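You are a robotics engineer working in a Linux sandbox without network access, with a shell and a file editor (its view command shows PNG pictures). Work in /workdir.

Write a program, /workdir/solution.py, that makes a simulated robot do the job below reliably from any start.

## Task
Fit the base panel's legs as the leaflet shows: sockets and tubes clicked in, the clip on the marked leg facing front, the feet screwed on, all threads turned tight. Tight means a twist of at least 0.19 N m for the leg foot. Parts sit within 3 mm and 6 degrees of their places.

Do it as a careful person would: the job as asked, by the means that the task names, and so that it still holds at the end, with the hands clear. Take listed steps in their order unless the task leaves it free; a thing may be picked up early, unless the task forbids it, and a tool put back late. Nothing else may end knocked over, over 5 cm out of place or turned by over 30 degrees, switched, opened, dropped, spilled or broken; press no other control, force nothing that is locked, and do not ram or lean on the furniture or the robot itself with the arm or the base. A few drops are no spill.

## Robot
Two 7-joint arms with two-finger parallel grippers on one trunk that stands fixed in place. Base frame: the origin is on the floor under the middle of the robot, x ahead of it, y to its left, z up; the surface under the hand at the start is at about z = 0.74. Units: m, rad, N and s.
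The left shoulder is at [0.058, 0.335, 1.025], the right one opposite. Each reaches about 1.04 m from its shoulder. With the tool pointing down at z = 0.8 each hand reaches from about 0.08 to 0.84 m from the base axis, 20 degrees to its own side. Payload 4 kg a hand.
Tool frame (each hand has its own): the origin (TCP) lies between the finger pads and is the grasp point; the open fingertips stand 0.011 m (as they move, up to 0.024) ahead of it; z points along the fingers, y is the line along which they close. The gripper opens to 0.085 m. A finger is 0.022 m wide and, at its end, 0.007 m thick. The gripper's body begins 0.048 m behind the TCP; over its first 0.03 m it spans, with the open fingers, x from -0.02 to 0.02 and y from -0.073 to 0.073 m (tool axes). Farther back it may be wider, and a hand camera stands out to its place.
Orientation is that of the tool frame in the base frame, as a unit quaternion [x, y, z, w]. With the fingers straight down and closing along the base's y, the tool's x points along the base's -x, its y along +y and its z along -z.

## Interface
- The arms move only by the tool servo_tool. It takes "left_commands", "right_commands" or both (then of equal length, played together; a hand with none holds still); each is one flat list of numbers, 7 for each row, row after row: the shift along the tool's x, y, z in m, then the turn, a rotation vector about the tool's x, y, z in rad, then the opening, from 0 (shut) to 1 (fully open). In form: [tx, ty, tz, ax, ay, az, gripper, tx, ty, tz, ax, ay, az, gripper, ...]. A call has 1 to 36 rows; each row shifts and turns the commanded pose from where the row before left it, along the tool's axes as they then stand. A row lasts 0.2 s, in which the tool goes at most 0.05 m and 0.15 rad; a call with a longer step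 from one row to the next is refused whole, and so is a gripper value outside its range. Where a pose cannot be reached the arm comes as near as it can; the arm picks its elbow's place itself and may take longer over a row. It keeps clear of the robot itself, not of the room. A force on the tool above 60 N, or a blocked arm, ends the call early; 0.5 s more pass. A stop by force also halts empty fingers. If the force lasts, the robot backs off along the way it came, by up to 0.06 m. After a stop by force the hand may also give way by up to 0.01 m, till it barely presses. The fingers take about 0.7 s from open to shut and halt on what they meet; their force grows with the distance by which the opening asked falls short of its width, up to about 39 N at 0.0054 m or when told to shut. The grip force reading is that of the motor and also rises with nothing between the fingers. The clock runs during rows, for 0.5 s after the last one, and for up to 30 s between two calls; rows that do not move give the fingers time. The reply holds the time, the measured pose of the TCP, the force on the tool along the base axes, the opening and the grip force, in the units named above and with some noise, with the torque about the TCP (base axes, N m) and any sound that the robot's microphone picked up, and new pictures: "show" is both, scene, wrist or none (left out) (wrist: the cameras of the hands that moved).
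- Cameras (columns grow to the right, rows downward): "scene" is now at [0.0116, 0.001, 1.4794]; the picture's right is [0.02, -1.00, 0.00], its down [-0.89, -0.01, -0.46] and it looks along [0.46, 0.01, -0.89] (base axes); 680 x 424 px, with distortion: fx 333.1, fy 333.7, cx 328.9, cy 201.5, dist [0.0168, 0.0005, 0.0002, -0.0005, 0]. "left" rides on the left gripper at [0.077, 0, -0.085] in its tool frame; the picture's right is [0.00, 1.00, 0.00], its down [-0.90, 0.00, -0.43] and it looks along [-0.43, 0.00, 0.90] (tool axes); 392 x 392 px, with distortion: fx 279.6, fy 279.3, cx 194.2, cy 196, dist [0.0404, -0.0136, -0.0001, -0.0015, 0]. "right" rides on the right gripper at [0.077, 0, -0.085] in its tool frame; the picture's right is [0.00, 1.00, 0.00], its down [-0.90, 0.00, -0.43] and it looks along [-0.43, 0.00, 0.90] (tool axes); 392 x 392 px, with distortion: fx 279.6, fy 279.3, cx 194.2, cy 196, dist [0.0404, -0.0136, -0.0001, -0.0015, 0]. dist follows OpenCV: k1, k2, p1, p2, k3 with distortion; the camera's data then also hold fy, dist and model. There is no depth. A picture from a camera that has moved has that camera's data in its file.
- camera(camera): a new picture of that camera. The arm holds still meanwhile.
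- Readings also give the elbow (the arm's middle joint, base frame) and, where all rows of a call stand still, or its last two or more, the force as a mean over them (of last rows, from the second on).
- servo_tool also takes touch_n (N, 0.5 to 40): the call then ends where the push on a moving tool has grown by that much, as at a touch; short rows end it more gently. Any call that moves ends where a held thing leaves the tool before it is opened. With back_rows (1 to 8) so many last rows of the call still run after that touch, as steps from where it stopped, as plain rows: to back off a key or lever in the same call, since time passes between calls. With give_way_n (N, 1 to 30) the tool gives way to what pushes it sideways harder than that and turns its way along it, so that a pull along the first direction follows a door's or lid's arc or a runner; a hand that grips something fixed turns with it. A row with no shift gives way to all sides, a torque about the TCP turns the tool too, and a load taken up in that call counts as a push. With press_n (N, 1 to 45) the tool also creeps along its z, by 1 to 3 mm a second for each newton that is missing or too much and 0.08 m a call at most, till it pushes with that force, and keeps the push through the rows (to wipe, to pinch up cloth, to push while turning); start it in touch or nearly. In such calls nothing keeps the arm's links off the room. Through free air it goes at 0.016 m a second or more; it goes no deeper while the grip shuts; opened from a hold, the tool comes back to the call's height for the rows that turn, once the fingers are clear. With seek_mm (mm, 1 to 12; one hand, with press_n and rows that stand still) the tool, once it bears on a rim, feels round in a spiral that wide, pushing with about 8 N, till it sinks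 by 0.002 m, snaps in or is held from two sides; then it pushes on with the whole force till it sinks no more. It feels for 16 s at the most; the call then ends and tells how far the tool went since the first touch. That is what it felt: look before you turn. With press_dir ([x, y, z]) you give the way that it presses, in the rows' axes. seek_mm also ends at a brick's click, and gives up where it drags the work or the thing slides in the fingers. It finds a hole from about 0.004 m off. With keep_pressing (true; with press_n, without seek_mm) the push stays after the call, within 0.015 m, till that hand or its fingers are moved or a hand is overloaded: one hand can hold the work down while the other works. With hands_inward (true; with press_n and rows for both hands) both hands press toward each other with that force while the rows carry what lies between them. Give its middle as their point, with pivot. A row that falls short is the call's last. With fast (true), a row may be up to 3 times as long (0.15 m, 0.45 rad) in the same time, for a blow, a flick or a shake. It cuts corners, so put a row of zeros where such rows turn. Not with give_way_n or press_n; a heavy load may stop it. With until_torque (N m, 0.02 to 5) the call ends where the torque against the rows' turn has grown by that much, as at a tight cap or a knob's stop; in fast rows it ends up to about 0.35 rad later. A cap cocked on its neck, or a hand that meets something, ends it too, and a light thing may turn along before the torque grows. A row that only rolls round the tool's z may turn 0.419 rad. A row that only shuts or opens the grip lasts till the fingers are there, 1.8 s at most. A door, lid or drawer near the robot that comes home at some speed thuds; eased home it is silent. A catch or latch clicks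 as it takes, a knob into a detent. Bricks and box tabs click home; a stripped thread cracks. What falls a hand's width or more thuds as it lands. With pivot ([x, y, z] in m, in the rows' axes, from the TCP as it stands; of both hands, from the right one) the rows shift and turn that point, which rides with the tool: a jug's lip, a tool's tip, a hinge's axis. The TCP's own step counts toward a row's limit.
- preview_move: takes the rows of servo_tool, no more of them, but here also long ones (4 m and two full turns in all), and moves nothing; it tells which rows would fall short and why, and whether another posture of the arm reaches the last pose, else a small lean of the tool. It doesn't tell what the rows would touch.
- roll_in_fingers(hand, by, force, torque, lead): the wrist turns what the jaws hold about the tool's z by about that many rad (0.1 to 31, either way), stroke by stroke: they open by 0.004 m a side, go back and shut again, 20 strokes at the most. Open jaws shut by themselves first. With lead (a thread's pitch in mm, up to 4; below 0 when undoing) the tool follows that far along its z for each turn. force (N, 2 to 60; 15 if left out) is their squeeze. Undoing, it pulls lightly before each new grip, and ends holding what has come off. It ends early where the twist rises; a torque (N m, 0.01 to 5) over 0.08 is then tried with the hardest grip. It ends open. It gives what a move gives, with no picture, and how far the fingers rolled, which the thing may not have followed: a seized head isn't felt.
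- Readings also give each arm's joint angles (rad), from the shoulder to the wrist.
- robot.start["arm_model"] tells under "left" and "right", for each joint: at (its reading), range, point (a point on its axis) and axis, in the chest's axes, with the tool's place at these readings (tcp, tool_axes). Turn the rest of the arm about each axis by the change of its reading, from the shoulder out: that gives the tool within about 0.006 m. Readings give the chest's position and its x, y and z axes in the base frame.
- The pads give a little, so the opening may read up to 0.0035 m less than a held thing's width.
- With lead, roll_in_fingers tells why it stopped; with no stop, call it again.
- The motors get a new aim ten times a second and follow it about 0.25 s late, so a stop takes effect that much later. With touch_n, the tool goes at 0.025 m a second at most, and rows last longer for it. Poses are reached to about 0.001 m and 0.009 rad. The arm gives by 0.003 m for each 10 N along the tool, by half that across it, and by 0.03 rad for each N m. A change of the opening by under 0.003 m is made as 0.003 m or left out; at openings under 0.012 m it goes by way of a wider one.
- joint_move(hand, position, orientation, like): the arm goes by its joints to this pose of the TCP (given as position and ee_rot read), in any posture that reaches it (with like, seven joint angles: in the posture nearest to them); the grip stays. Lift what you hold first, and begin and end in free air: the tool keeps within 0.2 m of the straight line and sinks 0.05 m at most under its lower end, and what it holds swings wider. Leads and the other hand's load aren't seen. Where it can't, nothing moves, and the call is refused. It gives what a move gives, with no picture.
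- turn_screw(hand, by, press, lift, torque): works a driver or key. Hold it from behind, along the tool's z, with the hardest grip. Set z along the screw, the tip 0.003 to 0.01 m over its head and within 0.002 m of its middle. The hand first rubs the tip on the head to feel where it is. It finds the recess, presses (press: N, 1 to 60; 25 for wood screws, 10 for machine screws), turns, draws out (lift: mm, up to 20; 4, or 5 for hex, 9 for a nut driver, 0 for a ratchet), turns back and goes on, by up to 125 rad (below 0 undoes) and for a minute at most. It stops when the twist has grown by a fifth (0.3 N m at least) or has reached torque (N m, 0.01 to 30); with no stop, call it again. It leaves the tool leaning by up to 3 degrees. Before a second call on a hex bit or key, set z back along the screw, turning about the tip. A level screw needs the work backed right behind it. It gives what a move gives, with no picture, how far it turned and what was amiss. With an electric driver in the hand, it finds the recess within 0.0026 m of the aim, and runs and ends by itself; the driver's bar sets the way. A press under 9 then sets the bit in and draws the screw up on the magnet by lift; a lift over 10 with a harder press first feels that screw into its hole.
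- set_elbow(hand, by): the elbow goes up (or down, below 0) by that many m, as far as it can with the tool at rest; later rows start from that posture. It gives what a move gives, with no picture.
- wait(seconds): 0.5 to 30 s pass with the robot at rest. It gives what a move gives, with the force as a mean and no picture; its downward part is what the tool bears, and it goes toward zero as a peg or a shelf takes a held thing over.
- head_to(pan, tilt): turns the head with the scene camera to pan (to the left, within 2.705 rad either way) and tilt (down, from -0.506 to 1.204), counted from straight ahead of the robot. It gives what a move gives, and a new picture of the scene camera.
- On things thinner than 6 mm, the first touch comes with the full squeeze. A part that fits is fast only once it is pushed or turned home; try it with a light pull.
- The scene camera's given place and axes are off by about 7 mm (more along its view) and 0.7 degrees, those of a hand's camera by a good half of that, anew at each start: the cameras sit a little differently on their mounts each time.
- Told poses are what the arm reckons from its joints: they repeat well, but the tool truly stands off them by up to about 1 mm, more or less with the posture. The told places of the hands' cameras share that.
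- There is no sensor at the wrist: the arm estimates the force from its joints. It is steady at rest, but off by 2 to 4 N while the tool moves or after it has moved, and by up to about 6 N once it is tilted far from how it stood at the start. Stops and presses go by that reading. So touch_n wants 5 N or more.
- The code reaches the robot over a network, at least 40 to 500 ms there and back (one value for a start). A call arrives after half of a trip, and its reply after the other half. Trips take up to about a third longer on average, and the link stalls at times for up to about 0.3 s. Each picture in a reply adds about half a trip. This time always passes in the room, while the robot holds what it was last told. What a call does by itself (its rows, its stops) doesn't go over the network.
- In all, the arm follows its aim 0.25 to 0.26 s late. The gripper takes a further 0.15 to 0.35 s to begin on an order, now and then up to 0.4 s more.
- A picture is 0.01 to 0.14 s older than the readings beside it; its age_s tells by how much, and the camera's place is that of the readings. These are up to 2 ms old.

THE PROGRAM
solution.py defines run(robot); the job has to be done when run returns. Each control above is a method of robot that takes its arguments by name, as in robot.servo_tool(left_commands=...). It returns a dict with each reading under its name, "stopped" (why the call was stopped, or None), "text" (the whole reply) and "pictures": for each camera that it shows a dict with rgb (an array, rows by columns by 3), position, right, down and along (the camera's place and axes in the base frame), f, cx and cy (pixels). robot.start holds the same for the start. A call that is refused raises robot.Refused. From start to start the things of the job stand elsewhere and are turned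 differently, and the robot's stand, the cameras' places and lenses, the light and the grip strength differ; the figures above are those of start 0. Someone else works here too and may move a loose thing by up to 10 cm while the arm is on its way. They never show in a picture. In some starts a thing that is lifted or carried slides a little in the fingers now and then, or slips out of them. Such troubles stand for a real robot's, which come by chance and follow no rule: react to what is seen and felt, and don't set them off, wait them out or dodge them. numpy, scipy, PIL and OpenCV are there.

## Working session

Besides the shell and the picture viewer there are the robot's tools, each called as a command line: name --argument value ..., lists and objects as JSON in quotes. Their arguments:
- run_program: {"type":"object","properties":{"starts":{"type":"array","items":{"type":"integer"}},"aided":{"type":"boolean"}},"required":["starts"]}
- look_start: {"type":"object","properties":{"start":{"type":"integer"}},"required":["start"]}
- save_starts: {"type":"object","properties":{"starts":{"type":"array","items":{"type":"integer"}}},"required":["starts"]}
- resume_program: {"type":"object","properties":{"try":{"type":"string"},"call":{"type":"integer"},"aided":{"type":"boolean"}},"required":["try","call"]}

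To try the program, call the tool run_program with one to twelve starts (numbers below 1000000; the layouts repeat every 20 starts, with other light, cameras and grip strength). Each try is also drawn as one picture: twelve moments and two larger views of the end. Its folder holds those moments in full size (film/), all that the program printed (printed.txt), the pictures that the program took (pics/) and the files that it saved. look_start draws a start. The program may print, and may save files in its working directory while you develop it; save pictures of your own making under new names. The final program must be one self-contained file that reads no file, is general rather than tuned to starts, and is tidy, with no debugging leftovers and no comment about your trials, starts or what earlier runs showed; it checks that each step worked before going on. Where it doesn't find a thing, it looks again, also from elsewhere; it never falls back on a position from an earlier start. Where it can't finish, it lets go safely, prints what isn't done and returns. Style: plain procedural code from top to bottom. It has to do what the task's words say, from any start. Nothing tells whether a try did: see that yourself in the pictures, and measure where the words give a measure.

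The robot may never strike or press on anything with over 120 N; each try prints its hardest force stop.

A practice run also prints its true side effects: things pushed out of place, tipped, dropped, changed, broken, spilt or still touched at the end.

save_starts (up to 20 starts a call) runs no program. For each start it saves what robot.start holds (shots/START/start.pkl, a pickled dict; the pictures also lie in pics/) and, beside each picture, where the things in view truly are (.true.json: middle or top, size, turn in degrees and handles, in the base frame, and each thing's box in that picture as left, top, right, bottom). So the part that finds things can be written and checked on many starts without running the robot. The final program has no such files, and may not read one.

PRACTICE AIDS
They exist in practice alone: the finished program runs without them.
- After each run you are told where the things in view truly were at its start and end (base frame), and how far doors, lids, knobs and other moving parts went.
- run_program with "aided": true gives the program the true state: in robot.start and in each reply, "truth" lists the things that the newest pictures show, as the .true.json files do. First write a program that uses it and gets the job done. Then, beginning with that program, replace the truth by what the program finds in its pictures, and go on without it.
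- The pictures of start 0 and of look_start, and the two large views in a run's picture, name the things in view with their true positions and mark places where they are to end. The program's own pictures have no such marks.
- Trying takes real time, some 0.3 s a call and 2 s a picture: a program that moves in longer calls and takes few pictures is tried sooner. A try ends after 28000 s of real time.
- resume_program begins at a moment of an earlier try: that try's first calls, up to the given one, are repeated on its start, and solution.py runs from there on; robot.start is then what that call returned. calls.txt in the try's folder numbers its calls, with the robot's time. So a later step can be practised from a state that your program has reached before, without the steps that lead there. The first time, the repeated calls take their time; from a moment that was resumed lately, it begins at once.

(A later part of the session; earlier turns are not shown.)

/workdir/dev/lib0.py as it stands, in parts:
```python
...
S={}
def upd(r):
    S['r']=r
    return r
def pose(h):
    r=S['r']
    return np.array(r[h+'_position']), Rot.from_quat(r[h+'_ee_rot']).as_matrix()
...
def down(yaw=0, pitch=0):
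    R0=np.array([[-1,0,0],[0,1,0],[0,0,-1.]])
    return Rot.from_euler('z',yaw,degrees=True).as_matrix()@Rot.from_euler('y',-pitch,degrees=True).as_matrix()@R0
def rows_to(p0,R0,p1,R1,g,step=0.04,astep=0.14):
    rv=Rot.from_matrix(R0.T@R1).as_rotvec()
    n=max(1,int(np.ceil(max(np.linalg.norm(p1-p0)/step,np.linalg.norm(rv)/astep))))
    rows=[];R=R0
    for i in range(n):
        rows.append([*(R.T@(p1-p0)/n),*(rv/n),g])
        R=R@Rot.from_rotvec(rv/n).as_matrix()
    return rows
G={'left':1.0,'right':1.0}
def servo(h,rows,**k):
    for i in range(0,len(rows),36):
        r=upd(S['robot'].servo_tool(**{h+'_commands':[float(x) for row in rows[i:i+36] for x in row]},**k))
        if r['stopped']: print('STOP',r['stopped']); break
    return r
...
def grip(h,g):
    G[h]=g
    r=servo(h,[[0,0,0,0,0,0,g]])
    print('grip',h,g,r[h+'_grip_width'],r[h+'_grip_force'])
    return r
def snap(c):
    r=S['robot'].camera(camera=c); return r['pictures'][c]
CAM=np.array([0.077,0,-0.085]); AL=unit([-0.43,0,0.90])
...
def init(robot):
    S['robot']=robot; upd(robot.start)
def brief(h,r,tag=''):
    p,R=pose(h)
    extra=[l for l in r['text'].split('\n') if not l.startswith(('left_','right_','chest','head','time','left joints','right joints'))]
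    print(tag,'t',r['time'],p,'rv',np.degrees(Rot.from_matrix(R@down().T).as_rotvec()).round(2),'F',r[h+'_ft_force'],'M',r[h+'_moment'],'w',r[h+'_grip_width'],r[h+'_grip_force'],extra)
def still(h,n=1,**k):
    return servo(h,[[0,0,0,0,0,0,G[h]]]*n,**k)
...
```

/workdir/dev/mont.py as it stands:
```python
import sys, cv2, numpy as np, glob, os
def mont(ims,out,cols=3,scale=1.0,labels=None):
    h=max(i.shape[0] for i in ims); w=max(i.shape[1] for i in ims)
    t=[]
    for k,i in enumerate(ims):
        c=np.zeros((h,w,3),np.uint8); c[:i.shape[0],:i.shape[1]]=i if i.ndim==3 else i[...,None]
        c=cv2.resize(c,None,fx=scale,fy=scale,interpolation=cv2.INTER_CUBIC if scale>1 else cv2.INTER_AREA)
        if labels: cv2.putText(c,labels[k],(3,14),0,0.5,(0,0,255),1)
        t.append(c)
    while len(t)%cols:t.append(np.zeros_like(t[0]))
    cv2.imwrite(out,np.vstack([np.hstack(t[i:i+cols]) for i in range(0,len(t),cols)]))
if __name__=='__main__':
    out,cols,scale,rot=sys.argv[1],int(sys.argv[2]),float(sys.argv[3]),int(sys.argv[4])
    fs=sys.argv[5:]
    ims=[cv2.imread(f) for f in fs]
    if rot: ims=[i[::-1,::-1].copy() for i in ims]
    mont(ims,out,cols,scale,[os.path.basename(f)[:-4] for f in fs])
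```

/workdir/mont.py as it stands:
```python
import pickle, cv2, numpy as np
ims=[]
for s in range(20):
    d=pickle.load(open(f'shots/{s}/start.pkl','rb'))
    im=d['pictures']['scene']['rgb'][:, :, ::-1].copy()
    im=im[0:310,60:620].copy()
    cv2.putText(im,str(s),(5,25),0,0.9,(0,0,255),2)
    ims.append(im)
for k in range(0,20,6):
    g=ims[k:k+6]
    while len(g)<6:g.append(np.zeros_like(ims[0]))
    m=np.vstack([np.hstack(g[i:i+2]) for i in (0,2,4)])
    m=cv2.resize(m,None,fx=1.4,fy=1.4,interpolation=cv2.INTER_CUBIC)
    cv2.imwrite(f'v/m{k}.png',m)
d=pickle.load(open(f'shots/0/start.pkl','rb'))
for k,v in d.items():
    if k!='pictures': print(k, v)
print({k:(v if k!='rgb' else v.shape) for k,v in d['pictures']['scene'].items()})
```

```bash
cd /workdir; cat runs/007_start0/printed.txt;  python3 dev/mont.py v/a.png 4 1.2 1 $(ls runs/007_start0/pics/*_left.png runs/007_start0/pics/*_right.png | grep -v 000_ | sort | tail -14)
```

```text
 t 110.3 [0.284  0.1997 0.8196] rv [   0.18   -0.   -175.87] F [-3.0, 0.9, -1.3] M [-0.06, -0.44, -0.03] w 0.0407 39.0 []
 t 111.1 [0.2841 0.1997 0.8199] rv [   0.34   -0.17 -170.24] F [-0.5, 0.6, 0.5] M [-0.13, -0.03, -0.02] w 0.0407 37.9 []
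    {'name': 'leg clip', 'centre': [0.275, 0.198, 0.806], 'size': [0.044, 0.061, 0.022], 'yaw': -82.0, 'tilt': 1, 'foot_top_z': [0.795, 0.817]}
grip left 0.6 0.0509 0.0
 t 112.5 [0.2839 0.1999 0.8188] rv [   0.17   -0.   -169.79] F [-1.7, 0.5, 0.3] M [-0.18, -0.23, 0.0] w 0.0509 0.0 []
    {'name': 'leg clip', 'centre': [0.275, 0.199, 0.797], 'size': [0.044, 0.061, 0.022], 'yaw': -83.0, 'tilt': 0, 'foot_top_z': [0.786, 0.808]}
go left [0.2838 0.1997 0.96  ] err [ 0.1218 -0.6197  0.1   ] [-0.0041  0.1146 -0.2015] F [-1.3, -1.5, -3.2] t 114.1
    {'name': 'leg clip', 'centre': [0.275, 0.199, 0.797], 'size': [0.044, 0.061, 0.022], 'yaw': -83.0, 'tilt': 0, 'foot_top_z': [0.786, 0.808]}
go left [0.3 0.4 1. ] err [-0.2  0.3  0.2] [ 0.081 -0.081  0.   ] F [-1.3, -1.6, -2.1] t 117.4
go right [0.3 0.  1. ] err [ 0.3 -0.4  0.3] [ 0.0716  0.0028 -0.1813] F [-1.8, 1.7, -0.3] t 119.3
go left [0.2838 0.2931 0.9288] err [-0.4782 -0.069  -0.3454] [-0.0869  0.1437 -0.0748] F [-2.1, 1.1, -1.6] t 134.3
go right [ 0.37  -0.377  0.9  ] err [-1.4  0.4 -1.2] [ 0.081   0.2429 -0.081 ] F [0.3, 0.4, 0.7] t 136.1
go right [ 0.37  -0.377  0.8  ] err [-0.2  1.  -0.2] [ 0.081   0.2429 -0.081 ] F [-1.9, -0.6, -0.2] t 137.4
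go right [ 0.37  -0.377  0.783] err [ 0.9 -0.4  0.8] [ 0.081   0.2429 -0.081 ] F [0.3, -0.4, -0.5] t 138.8
grip right 0 0.0578 38.6
go right [ 0.37  -0.377  1.   ] err [ 0.2 -0.1  0.6] [ 0.  0. -0.] F [-0.4, -0.9, -0.6] t 142.8
go right [0.2838 0.1997 1.    ] err [-1.6782  0.7803 -1.6   ] [0.     0.     0.1621] F [0.2, 0.5, -1.6] t 146.8
go right [0.2838 0.1997 0.93  ] err [ 0.5218 -0.3197  0.6   ] [0.    0.    0.081] F [0.2, 0.3, -0.1] t 147.9
go right [0.2838 0.1997 0.915 ] err [-0.0782  0.3803  0.    ] [-0.162 -0.     0.081] F [0.2, -0.3, -1.1] t 149.7
STOP stopped in row 7 (right hand): the force on the tool changed by as much as was asked; the commanded pose now lies on the row's line, as far along as the tool got
go right [0.2838 0.1997 0.87  ] err [-0.5782 -0.2197 32.    ] [-0.162  -0.3239 -0.4049] F [-0.9, -2.0, -0.5] t 152.0
touch t 152.0 [0.2832 0.1995 0.902 ] rv [  0.13  -0.38 -90.4 ] F [-0.9, -2.0, -0.5] M [0.05, -0.26, -0.13] w 0.0574 38.5 ["stopped in row 7 (right hand): the force on the tool changed by as much as was asked; the commanded pose now lies on the row's line, as far along as the tool got"]
    {'name': 'leg foot', 'centre': [0.283, 0.201, 0.885], 'size': [0.058, 0.058, 0.048], 'yaw': -60.0, 'tilt': 1, 'foot_top_z': [0.861, 0.91]}
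p8 t 154.4 [0.2836 0.2001 0.901 ] rv [  0.13  -0.38 -90.4 ] F [-0.6, -2.2, 7.4] M [-0.11, -0.15, -0.01] w 0.0574 37.4 []
    {'name': 'leg foot', 'centre': [0.284, 0.2, 0.881], 'size': [0.058, 0.058, 0.048], 'yaw': -60.0, 'tilt': 0, 'foot_top_z': [0.857, 0.905]}
roll t 177.3 [0.2836 0.1988 0.8991] rv [ 0.38  0.38 89.92] F [0.4, -1.7, -0.4] M [0.34, 0.2, -0.05] w 0.0707 0.0 ['fingers rolled: 6.283', 'strokes: 3']
    {'name': 'leg foot', 'centre': [0.284, 0.2, 0.877], 'size': [0.058, 0.058, 0.048], 'yaw': -60.0, 'tilt': 0, 'foot_top_z': [0.853, 0.901]}
roll t 209.5 [0.284  0.2    0.8969] rv [ 0.76  0.38 89.67] F [0.1, -1.1, 0.2] M [0.06, 0.05, 0.02] w 0.0707 0.0 ['fingers rolled: 6.283', 'strokes: 3']
    {'name': 'leg foot', 'centre': [0.284, 0.2, 0.873], 'size': [0.058, 0.058, 0.048], 'yaw': -60.0, 'tilt': 0, 'foot_top_z': [0.849, 0.897]}
roll t 241.7 [0.2842 0.1983 0.8949] rv [ 0.25 -0.51 90.16] F [0.1, -0.4, 0.4] M [0.1, 0.06, -0.07] w 0.0707 0.1 ['fingers rolled: 6.283', 'strokes: 3']
    {'name': 'leg foot', 'centre': [0.284, 0.2, 0.869], 'size': [0.058, 0.058, 0.048], 'yaw': -59.0, 'tilt': 0, 'foot_top_z': [0.845, 0.893]}
```

View /workdir/v/a.png

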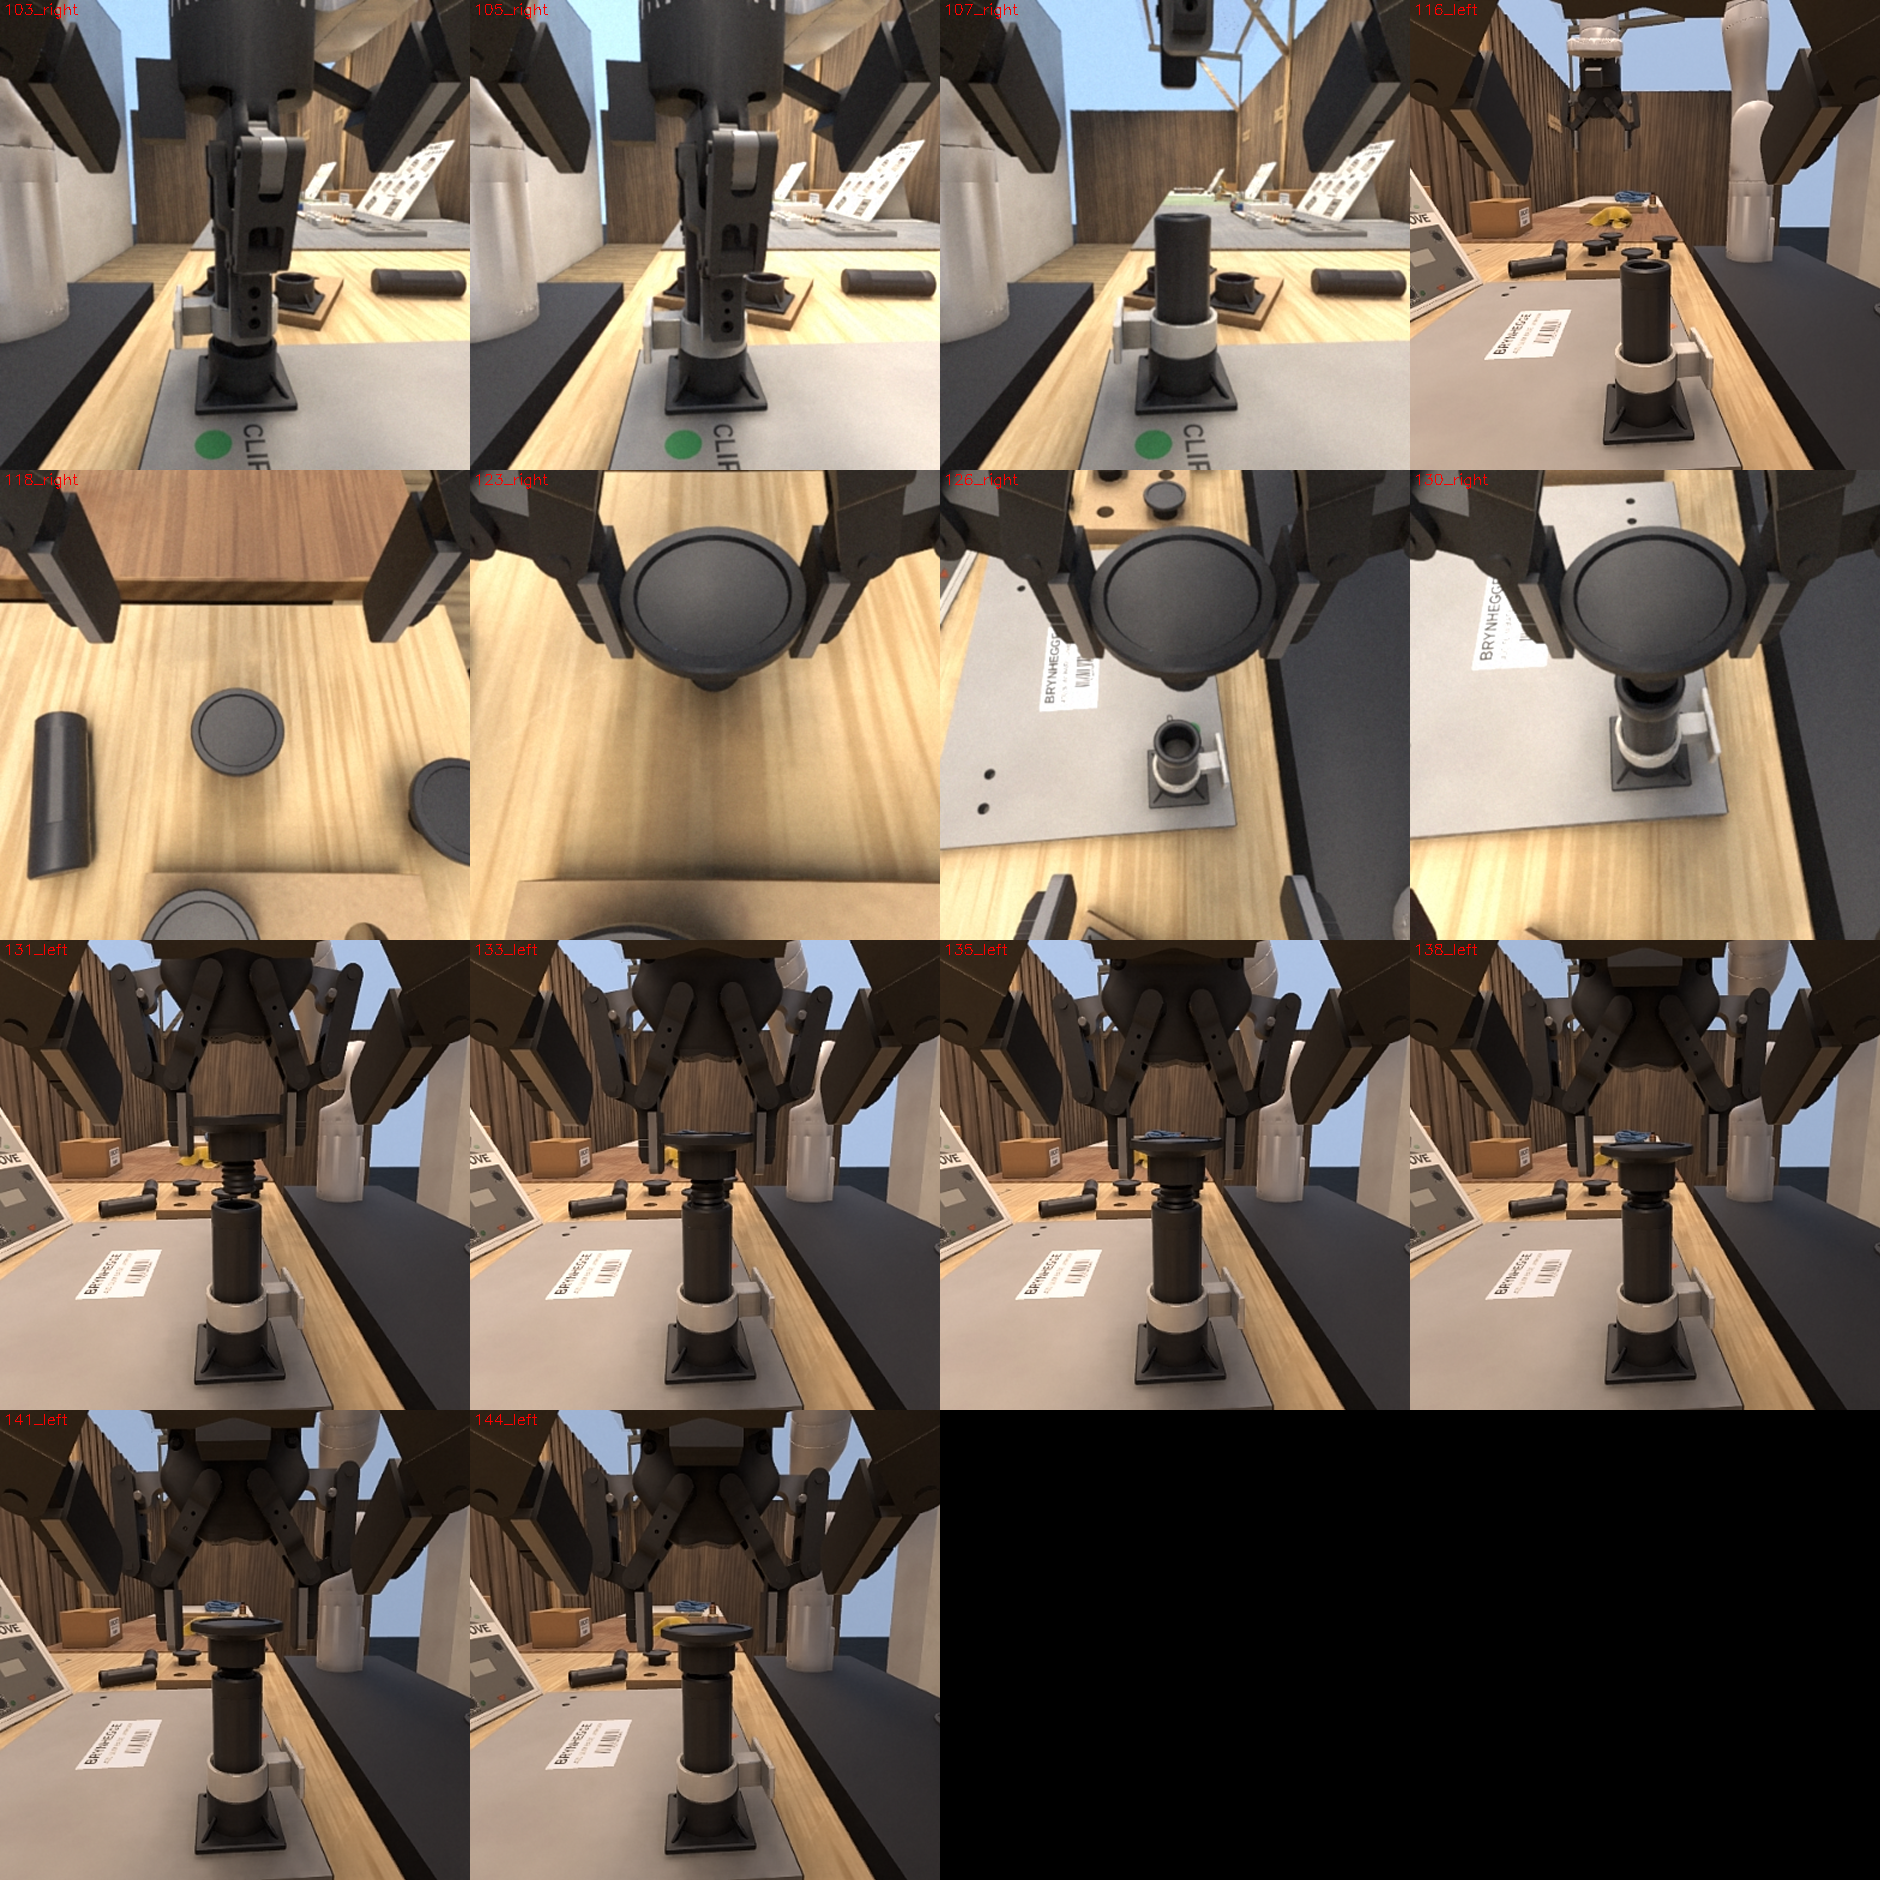

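```bash
cd /workdir; tail -2 runs/007_start0/calls.txt; cat dev/lib0.py > solution.py; cat >> solution.py <<'E'
def tr(r,names):
    for t in r.get('truth',{}).get('things',[]) if isinstance(r.get('truth'),dict) else r.get('truth',[]):
        if t['name'] in names and abs(t['centre'][1]-0.2)<0.04: print('   ',t)
def run(robot):
    init(robot)
    h='right'; G[h]=0.83
    brief(h,servo(h,[[0,0,0.006,0,0,0,G[h]]]))
    for i in range(2):
        r=upd(robot.roll_in_fingers(hand=h,by=12,force=20,torque=0.35,lead=4.0)); brief(h,r,'roll'); print(r['right_joint angles'])
        tr(robot.camera(camera='left'),['leg foot','leg tube','leg clip','leg socket'])
    print({k:v for k,v in r.items() if k not in('text','truth','pictures')})
    grip(h,0)
    brief(h,still(h,2))
    brief(h,servo(h,[[0,0,0,0,0,0.03,0]]*15,until_torque=0.4))
    brief(h,still(h,2))
    tr(robot.camera(camera='left'),['leg foot','leg tube','leg clip','leg socket'])
    grip(h,1)
    brief(h,still(h,2))
    brief(h,servo(h,[[0,0,-0.03,0,0,0,1]]*3))
    snap('scene')
E
```

```text
113 241.7 s roll_in_fingers
114 241.8 s camera
```

resume_program --try "007_start0" --call 113 --aided true

```text
start 0: the program ran to its end; ended at 303 s after 14 calls; force stops 0; side effects: none; picture: runs/008_start0/film.png
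truly, at the start (base frame, m): unit base panel middle [0.384, 0.072, 0.749], turned -86.0 degrees; leg clip middle [0.534, 0.505, 0.751], turned -115.0 degrees; leg socket middle [0.301, 0.47, 0.761], turned -115.0 degrees; leg tube middle [0.549, 0.351, 0.79], turned -97.0 degrees; leg foot middle [0.302, -0.178, 0.767], turned -90.0 degrees; leg socket middle [0.266, 0.393, 0.761], turned -115.0 degrees; leg tube middle [0.49, -0.204, 0.756], turned -145.0 degrees; leg foot middle [0.37, -0.377, 0.764], turned -56.0 degrees; leg socket middle [0.379, 0.434, 0.761], turned -115.0 degrees; leg tube middle [0.503, 0.415, 0.756], turned 176.0 degrees; leg foot middle [0.245, -0.331, 0.764], turned -104.0 degrees; leg socket middle [0.343, 0.357, 0.761], turned -115.0 degrees; leg tube middle [0.485, -0.347, 0.756], turned 102.0 degrees; leg foot middle [0.387, -0.263, 0.767], turned -90.0 degrees; leaflet middle [0.68, 0.058, 0.873], turned -96.0 degrees; foot board middle [0.345, -0.22, 0.752], turned -90.0 degrees
truly, at the end (base frame, m): unit base panel middle [0.368, 0.061, 0.749], turned -93.0 degrees; leg clip middle [0.275, 0.2, 0.797], turned -90.0 degrees; leg socket middle [0.301, 0.47, 0.761], turned -115.0 degrees; leg tube middle [0.284, 0.2, 0.813], turned -70.0 degrees; leg foot middle [0.302, -0.178, 0.767], turned -90.0 degrees; leg socket middle [0.266, 0.393, 0.761], turned -115.0 degrees; leg tube middle [0.49, -0.204, 0.756], turned -145.0 degrees; leg foot middle [0.284, 0.2, 0.865], turned -63.0 degrees; leg socket middle [0.284, 0.2, 0.767], turned -93.0 degrees; leg foot middle [0.245, -0.331, 0.764], turned -104.0 degrees; leg socket middle [0.343, 0.357, 0.761], turned -115.0 degrees; leg tube middle [0.485, -0.347, 0.756], turned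 102.0 degrees; leg foot middle [0.387, -0.263, 0.767], turned -90.0 degrees; socket board middle [0.322, 0.413, 0.746], turned -115.0 degrees; leaflet middle [0.68, 0.058, 0.873], turned -96.0 degrees
 0.038], 'yaw': -92.0, 'tilt': 0, 'foot_top_z': [0.748, 0.786]}
{'stopped': 'the twist at the wrist rose to the torque asked for', 'time': 294.1, 'left_position': [0.2838, 0.2931, 0.9286], 'left_ee_rot': [0.627, 0.627, -0.327, 0.326], 'left_ft_force': [-3.4, -0.6, -3.4], 'left_mean force': [-3.45, -0.49, -3.34], 'left_moment': [-0.34, -0.29, 0.19], 'left_grip_width': 0.0851, 'left_grip_force': 0.0, 'left_joint angles': [-0.654, 0.48, 0.155, 2.283, -0.693, 1.292, -0.227], 'left_elbow': [0.2119, 0.4532, 1.397], 'right_position': [0.2834, 0.2, 0.8883], 'right_ee_rot': [0.938, -0.346, 0.001, -0.002], 'right_ft_force': [0.0, 0.0, -1.0], 'right_mean force': [0.28, 0.2, -0.93], 'right_moment': [-0.05, 0.08, -0.06], 'right_grip_width': 0.0707, 'right_grip_force': 0.1, 'right_joint angles': [1.26, 0.757, 0.173, 1.253, -0.129, 1.138, -1.787], 'right_elbow': [0.154, -0.0552, 1.3299], 'chest position': [0.0001, 0.0001, 1.0248], 'chest axes': [[1.0, 0.0, 0.0], [0.0, 1.0, 0.0], [0.0, 0.0, 1.0]], 'head pan, tilt': [0.016, 1.091], 'fingers rolled': 0.035, 'strokes': 2}
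grip right 0 0.0574 39.0
 t 297.1 [0.2835 0.2001 0.8886] rv [  0.    -0.15 139.4 ] F [0.3, 0.1, -0.9] M [-0.08, 0.02, -0.08] w 0.0574 38.1 []
STOP stopped in row 3 (right hand): the torque grew by the amount asked; the commanded pose is now the measured one
 t 298.2 [0.2836 0.2002 0.8886] rv [  0.    -0.15 139.04] F [-0.1, 0.0, -0.2] M [0.09, -0.02, -0.05] w 0.0574 38.3 ['stopped in row 3 (right hand): the torque grew by the amount asked; the commanded pose is now the measured one']
 t 299.2 [0.2836 0.2002 0.8886] rv [ -0.15  -0.15 139.04] F [0.0, -0.2, -0.3] M [0.1, -0.01, -0.06] w 0.0574 38.4 []
    {'name': 'leg clip', 'centre': [0.275, 0.2, 0.797], 'size': [0.044, 0.061, 0.022], 'yaw': -90.0, 'tilt': 0, 'foot_top_z': [0.786, 0.808]}
    {'name': 'leg tube', 'centre': [0.284, 0.2, 0.813], 'size': [0.033, 0.033, 0.1], 'yaw': -70.0, 'tilt': 0, 'foot_top_z': [0.763, 0.863]}
    {'name': 'leg foot', 'centre': [0.284, 0.2, 0.865], 'size': [0.058, 0.058, 0.048], 'yaw': -63.0, 'tilt': 0, 'foot_top_z': [0.841, 0.889]}
    {'name': 'leg socket', 'centre': [0.284, 0.2, 0.767], 'size': [0.056, 0.056, 0.038], 'yaw': -93.0, 'tilt': 0, 'foot_top_z': [0.748, 0.786]}
grip right 1 0.0851 0.1
 t 301.8 [0.2836 0.2002 0.8886] rv [ -0.15  -0.15 139.04] F [-0.4, -0.3, -0.3] M [0.09, -0.01, -0.14] w 0.0851 0.1 []
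 t 303.0 [0.2836 0.1999 0.9782] rv [ -0.15  -0.15 139.04] F [0.5, -1.0, -0.1] M [0.21, 0.2, -0.04] w 0.0851 0.1 []
```

```bash
cd /workdir; cat runs/008_start0/printed.txt
```

```text
 t 242.0 [0.2839 0.1983 0.8891] rv [ 0.38 -0.76 90.4 ] F [0.4, -0.8, 1.1] M [0.21, 0.22, -0.08] w 0.0707 0.1 []
roll t 282.3 [0.2825 0.1993 0.8875] rv [ -0.15   0.   143.28] F [0.2, 0.1, -0.3] M [-0.05, 0.12, -0.2] w 0.0707 0.0 ['fingers rolled: 5.969', 'strokes: 4', 'stopped: the twist at the wrist rose to the torque asked for']
[1.253, 0.759, 0.157, 1.255, -0.117, 1.138, -1.73]
    {'name': 'leg clip', 'centre': [0.274, 0.199, 0.797], 'size': [0.044, 0.061, 0.022], 'yaw': -88.0, 'tilt': 0, 'foot_top_z': [0.786, 0.808]}
    {'name': 'leg tube', 'centre': [0.283, 0.199, 0.813], 'size': [0.033, 0.033, 0.1], 'yaw': -68.0, 'tilt': 0, 'foot_top_z': [0.763, 0.863]}
    {'name': 'leg foot', 'centre': [0.283, 0.199, 0.865], 'size': [0.058, 0.058, 0.048], 'yaw': -61.0, 'tilt': 0, 'foot_top_z': [0.841, 0.889]}
    {'name': 'leg socket', 'centre': [0.283, 0.199, 0.767], 'size': [0.056, 0.056, 0.038], 'yaw': -91.0, 'tilt': 0, 'foot_top_z': [0.748, 0.786]}
roll t 294.1 [0.2834 0.2    0.8883] rv [ -0.15  -0.3  139.5 ] F [0.0, 0.0, -1.0] M [-0.05, 0.08, -0.06] w 0.0707 0.1 ['fingers rolled: 0.035', 'strokes: 2', 'stopped: the twist at the wrist rose to the torque asked for']
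[1.26, 0.757, 0.173, 1.253, -0.129, 1.138, -1.787]
    {'name': 'leg clip', 'centre': [0.275, 0.2, 0.797], 'size': [0.044, 0.061, 0.022], 'yaw': -90.0, 'tilt': 0, 'foot_top_z': [0.786, 0.808]}
    {'name': 'leg tube', 'centre': [0.284, 0.2, 0.813], 'size': [0.033, 0.033, 0.1], 'yaw': -70.0, 'tilt': 0, 'foot_top_z': [0.763, 0.863]}
    {'name': 'leg foot', 'centre': [0.284, 0.2, 0.865], 'size': [0.058, 0.058, 0.048], 'yaw': -63.0, 'tilt': 0, 'foot_top_z': [0.841, 0.889]}
    {'name': 'leg socket', 'centre': [0.284, 0.2, 0.767], 'size': [0.056, 0.056, 0.038], 'yaw': -92.0, 'tilt': 0, 'foot_top_z': [0.748, 0.786]}
{'stopped': 'the twist at the wrist rose to the torque asked for', 'time': 294.1, 'left_position': [0.2838, 0.2931, 0.9286], 'left_ee_rot': [0.627, 0.627, -0.327, 0.326], 'left_ft_force': [-3.4, -0.6, -3.4], 'left_mean force': [-3.45, -0.49, -3.34], 'left_moment': [-0.34, -0.29, 0.19], 'left_grip_width': 0.0851, 'left_grip_force': 0.0, 'left_joint angles': [-0.654, 0.48, 0.155, 2.283, -0.693, 1.292, -0.227], 'left_elbow': [0.2119, 0.4532, 1.397], 'right_position': [0.2834, 0.2, 0.8883], 'right_ee_rot': [0.938, -0.346, 0.001, -0.002], 'right_ft_force': [0.0, 0.0, -1.0], 'right_mean force': [0.28, 0.2, -0.93], 'right_moment': [-0.05, 0.08, -0.06], 'right_grip_width': 0.0707, 'right_grip_force': 0.1, 'right_joint angles': [1.26, 0.757, 0.173, 1.253, -0.129, 1.138, -1.787], 'right_elbow': [0.154, -0.0552, 1.3299], 'chest position': [0.0001, 0.0001, 1.0248], 'chest axes': [[1.0, 0.0, 0.0], [0.0, 1.0, 0.0], [0.0, 0.0, 1.0]], 'head pan, tilt': [0.016, 1.091], 'fingers rolled': 0.035, 'strokes': 2}
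grip right 0 0.0574 39.0
 t 297.1 [0.2835 0.2001 0.8886] rv [  0.    -0.15 139.4 ] F [0.3, 0.1, -0.9] M [-0.08, 0.02, -0.08] w 0.0574 38.1 []
STOP stopped in row 3 (right hand): the torque grew by the amount asked; the commanded pose is now the measured one
 t 298.2 [0.2836 0.2002 0.8886] rv [  0.    -0.15 139.04] F [-0.1, 0.0, -0.2] M [0.09, -0.02, -0.05] w 0.0574 38.3 ['stopped in row 3 (right hand): the torque grew by the amount asked; the commanded pose is now the measured one']
 t 299.2 [0.2836 0.2002 0.8886] rv [ -0.15  -0.15 139.04] F [0.0, -0.2, -0.3] M [0.1, -0.01, -0.06] w 0.0574 38.4 []
    {'name': 'leg clip', 'centre': [0.275, 0.2, 0.797], 'size': [0.044, 0.061, 0.022], 'yaw': -90.0, 'tilt': 0, 'foot_top_z': [0.786, 0.808]}
    {'name': 'leg tube', 'centre': [0.284, 0.2, 0.813], 'size': [0.033, 0.033, 0.1], 'yaw': -70.0, 'tilt': 0, 'foot_top_z': [0.763, 0.863]}
    {'name': 'leg foot', 'centre': [0.284, 0.2, 0.865], 'size': [0.058, 0.058, 0.048], 'yaw': -63.0, 'tilt': 0, 'foot_top_z': [0.841, 0.889]}
    {'name': 'leg socket', 'centre': [0.284, 0.2, 0.767], 'size': [0.056, 0.056, 0.038], 'yaw': -93.0, 'tilt': 0, 'foot_top_z': [0.748, 0.786]}
grip right 1 0.0851 0.1
 t 301.8 [0.2836 0.2002 0.8886] rv [ -0.15  -0.15 139.04] F [-0.4, -0.3, -0.3] M [0.09, -0.01, -0.14] w 0.0851 0.1 []
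 t 303.0 [0.2836 0.1999 0.9782] rv [ -0.15  -0.15 139.04] F [0.5, -1.0, -0.1] M [0.21, 0.2, -0.04] w 0.0851 0.1 []
```

View /workdir/runs/008_start0/film.png

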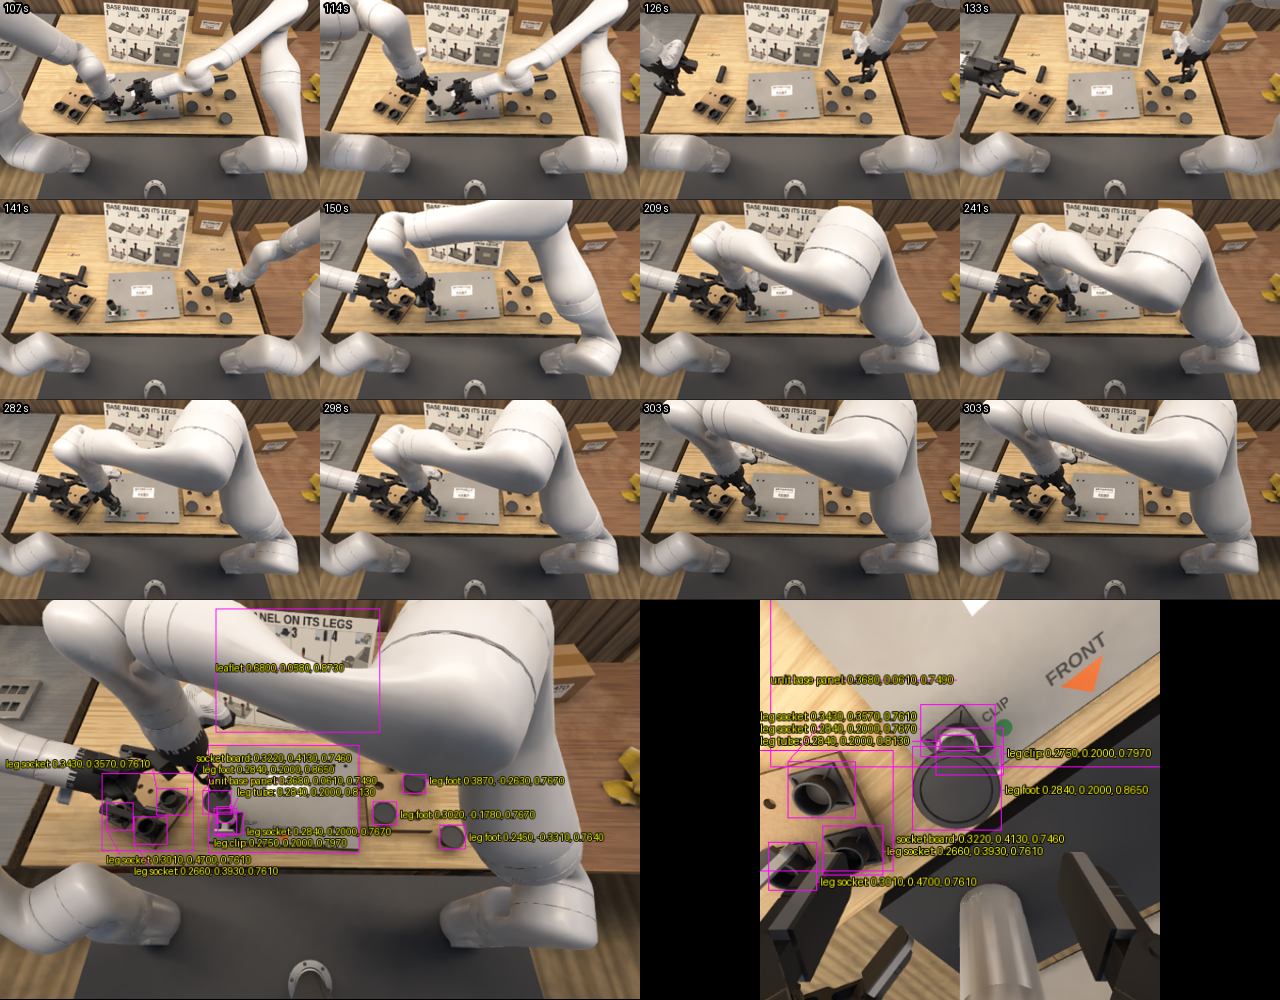

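```bash
cd /workdir; cat dev/lib0.py > solution.py; cat >> solution.py <<'E'
import json
LOG=[]
def shot(c,tag):
    r=S['robot'].camera(camera=c)
    LOG.append(dict(tag=tag,cam=c,truth=r.get('truth'),pos=np.array(r['pictures'][c]['position']).tolist(),
      state={k:(np.array(v).tolist()) for k,v in S['r'].items() if k.startswith(('left_','right_'))}))
    json.dump(LOG,open(f"log_{S['id']}.json",'w'))
    return r.get('truth')
def qgo(h,p,R=None,g=None,step=0.045,**k):
    p0,R0=pose(h)
    if R is None:R=R0
    if g is not None:G[h]=g
    r=servo(h,rows_to(p0,R0,np.array(p,float),R,G[h],step)+[[0,0,0,0,0,0,G[h]]],**k)
    if 'heard' in r['text']: print([l for l in r['text'].split('\n') if 'heard' in l])
    e=np.linalg.norm(pose(h)[0]-p)
    if e>0.004: print('short',h,np.array(p),e)
    return r
def qlook(h,target,dist,R,tag):
    qgo(h,np.array(target)-R@(CAM+AL*dist),R)
    return shot(h,tag)
def near(T,name,c):
    k=[t for t in T if t['name']==name]
    return min(k,key=lambda t:np.linalg.norm(np.array(t['centre'])-c)) if k else None
def run(robot):
    init(robot)
    P=[t for t in robot.start['truth'] if 'panel' in t['name']][0]
    S['id']='%d_%d_%d'%(P['centre'][0]*1000,P['centre'][1]*1000,robot.start['pictures']['scene']['f']*10)
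    print('id',S['id'])
    PARK={'left':[0.3,0.62,1.08],'right':[0.3,-0.62,1.08]}; SG={'left':1,'right':-1}
    for h in PARK: qgo(h,PARK[h],down(100*SG[h]))
    upd(robot.head_to(pan=0,tilt=1.05))
    T=shot('scene','scene')
    c=np.array(P['centre'])+[0,0,0.009]
    for h in PARK:
        s=SG[h]
        qlook(h,[0.33,c[1]+s*0.33,0.76],0.36,down(60*s,-10),'survey')
        qlook(h,[0.55,c[1]+s*0.33,0.76],0.36,down(60*s,-10),'survey')
        qlook(h,c,0.40,down(90*s,-15),'cal')
        qlook(h,c+[-0.09,0.135*s,0],0.22,down(180*s,0),'cal')
        qlook(h,c+[-0.09,0.135*s,0],0.22,down(90*s,0),'cal')
        qlook(h,c+[-0.02,0.08*s,0],0.3,down(10*s,10),'cal')
        todo=[]
        for t in T:
            d=np.hypot(t['centre'][0]-0.058,t['centre'][1]-0.335*s)
            if t['name'].startswith('leg') and t['tilt']<3 and 0.245<d<0.62 and t['centre'][1]*s>0: todo.append(t)
        todo.sort(key=lambda t:['leg socket','leg tube','leg clip','leg foot'].index(t['name']))
        seen={}
        for t in todo:
            n=t['name']; seen[n]=seen.get(n,0)+1
            if seen[n]>2: continue
            dz={'leg socket':0.023,'leg tube':0.04,'leg clip':0.016,'leg foot':0.021}[n]
            c0=np.array(t['centre'])
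            yaw=70*s
            if n in('leg socket',): yaw=(t['yaw']-20)%90+20
            if n=='leg clip': yaw=(t['yaw']-10)%180+10
            R=down(yaw)
            qgo(h,[*pose(h)[0][:2],0.97]); 
            qgo(h,[*c0[:2],0.97],R,{'leg socket':0.7,'leg tube':0.65}.get(n,0.92))
            for z in (0.88,c0[2]+dz+0.05):
                qgo(h,[*c0[:2],z],R)
                t=near(shot(h,'pre'),n,c0) or t
                if np.linalg.norm(t['centre']-c0)>0.003:
                    print('MOVED',n,c0,t,'at z',z,'t',S['r']['time']); c0=np.array(t['centre']); qgo(h,[*pose(h)[0][:2],0.9]); qgo(h,[*c0[:2],0.9]); qgo(h,[*c0[:2],z])
            r=qgo(h,c0+[0,0,dz],R,step=0.01,touch_n=8)
            g0=G[h]
            r=grip(h,0)
            def rel(tag):
                u=near(shot(h,tag),n,pose(h)[0]); p,Q=pose(h)
                if u: print('  ',tag,n,(Q.T@(u['centre']-p)*1000).round(1),'yaw',round((u['yaw']-np.degrees(np.arctan2(Q[1,1],Q[0,1]))+180)%360-180,1),'tilt',u['tilt'],'w',S['r'][h+'_grip_width'],'t',S['r']['time'], u['centre'] if np.linalg.norm(u['centre']-p)>0.06 else '')
                else: print('   ',tag,'not seen')
            rel('grasp')
            z=c0[2]+dz+0.12
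            ok=not qgo(h,[*c0[:2],z],step=0.03)['stopped']
            ok=ok and not qgo(h,[c[0],c[1]+0.05*s,z])['stopped']
            rel('carried')
            ok=ok and not qgo(h,[*c0[:2],z])['stopped']
            if ok:
                rel('back')
                qgo(h,c0+[0,0,dz+0.02]); qgo(h,c0+[0,0,dz],step=0.005,touch_n=6)
            else:
                upd(robot.wait(seconds=2)); print('LOST',S['r']['text'][-300:]); rel('lost')
            grip(h,g0)
            qgo(h,[*pose(h)[0][:2],0.97])
        qgo(h,[*pose(h)[0][:2],1.05])
        qgo(h,PARK[h],down(100*s),1)
    shot('scene','scene')
E
```

```text
(no output)
```

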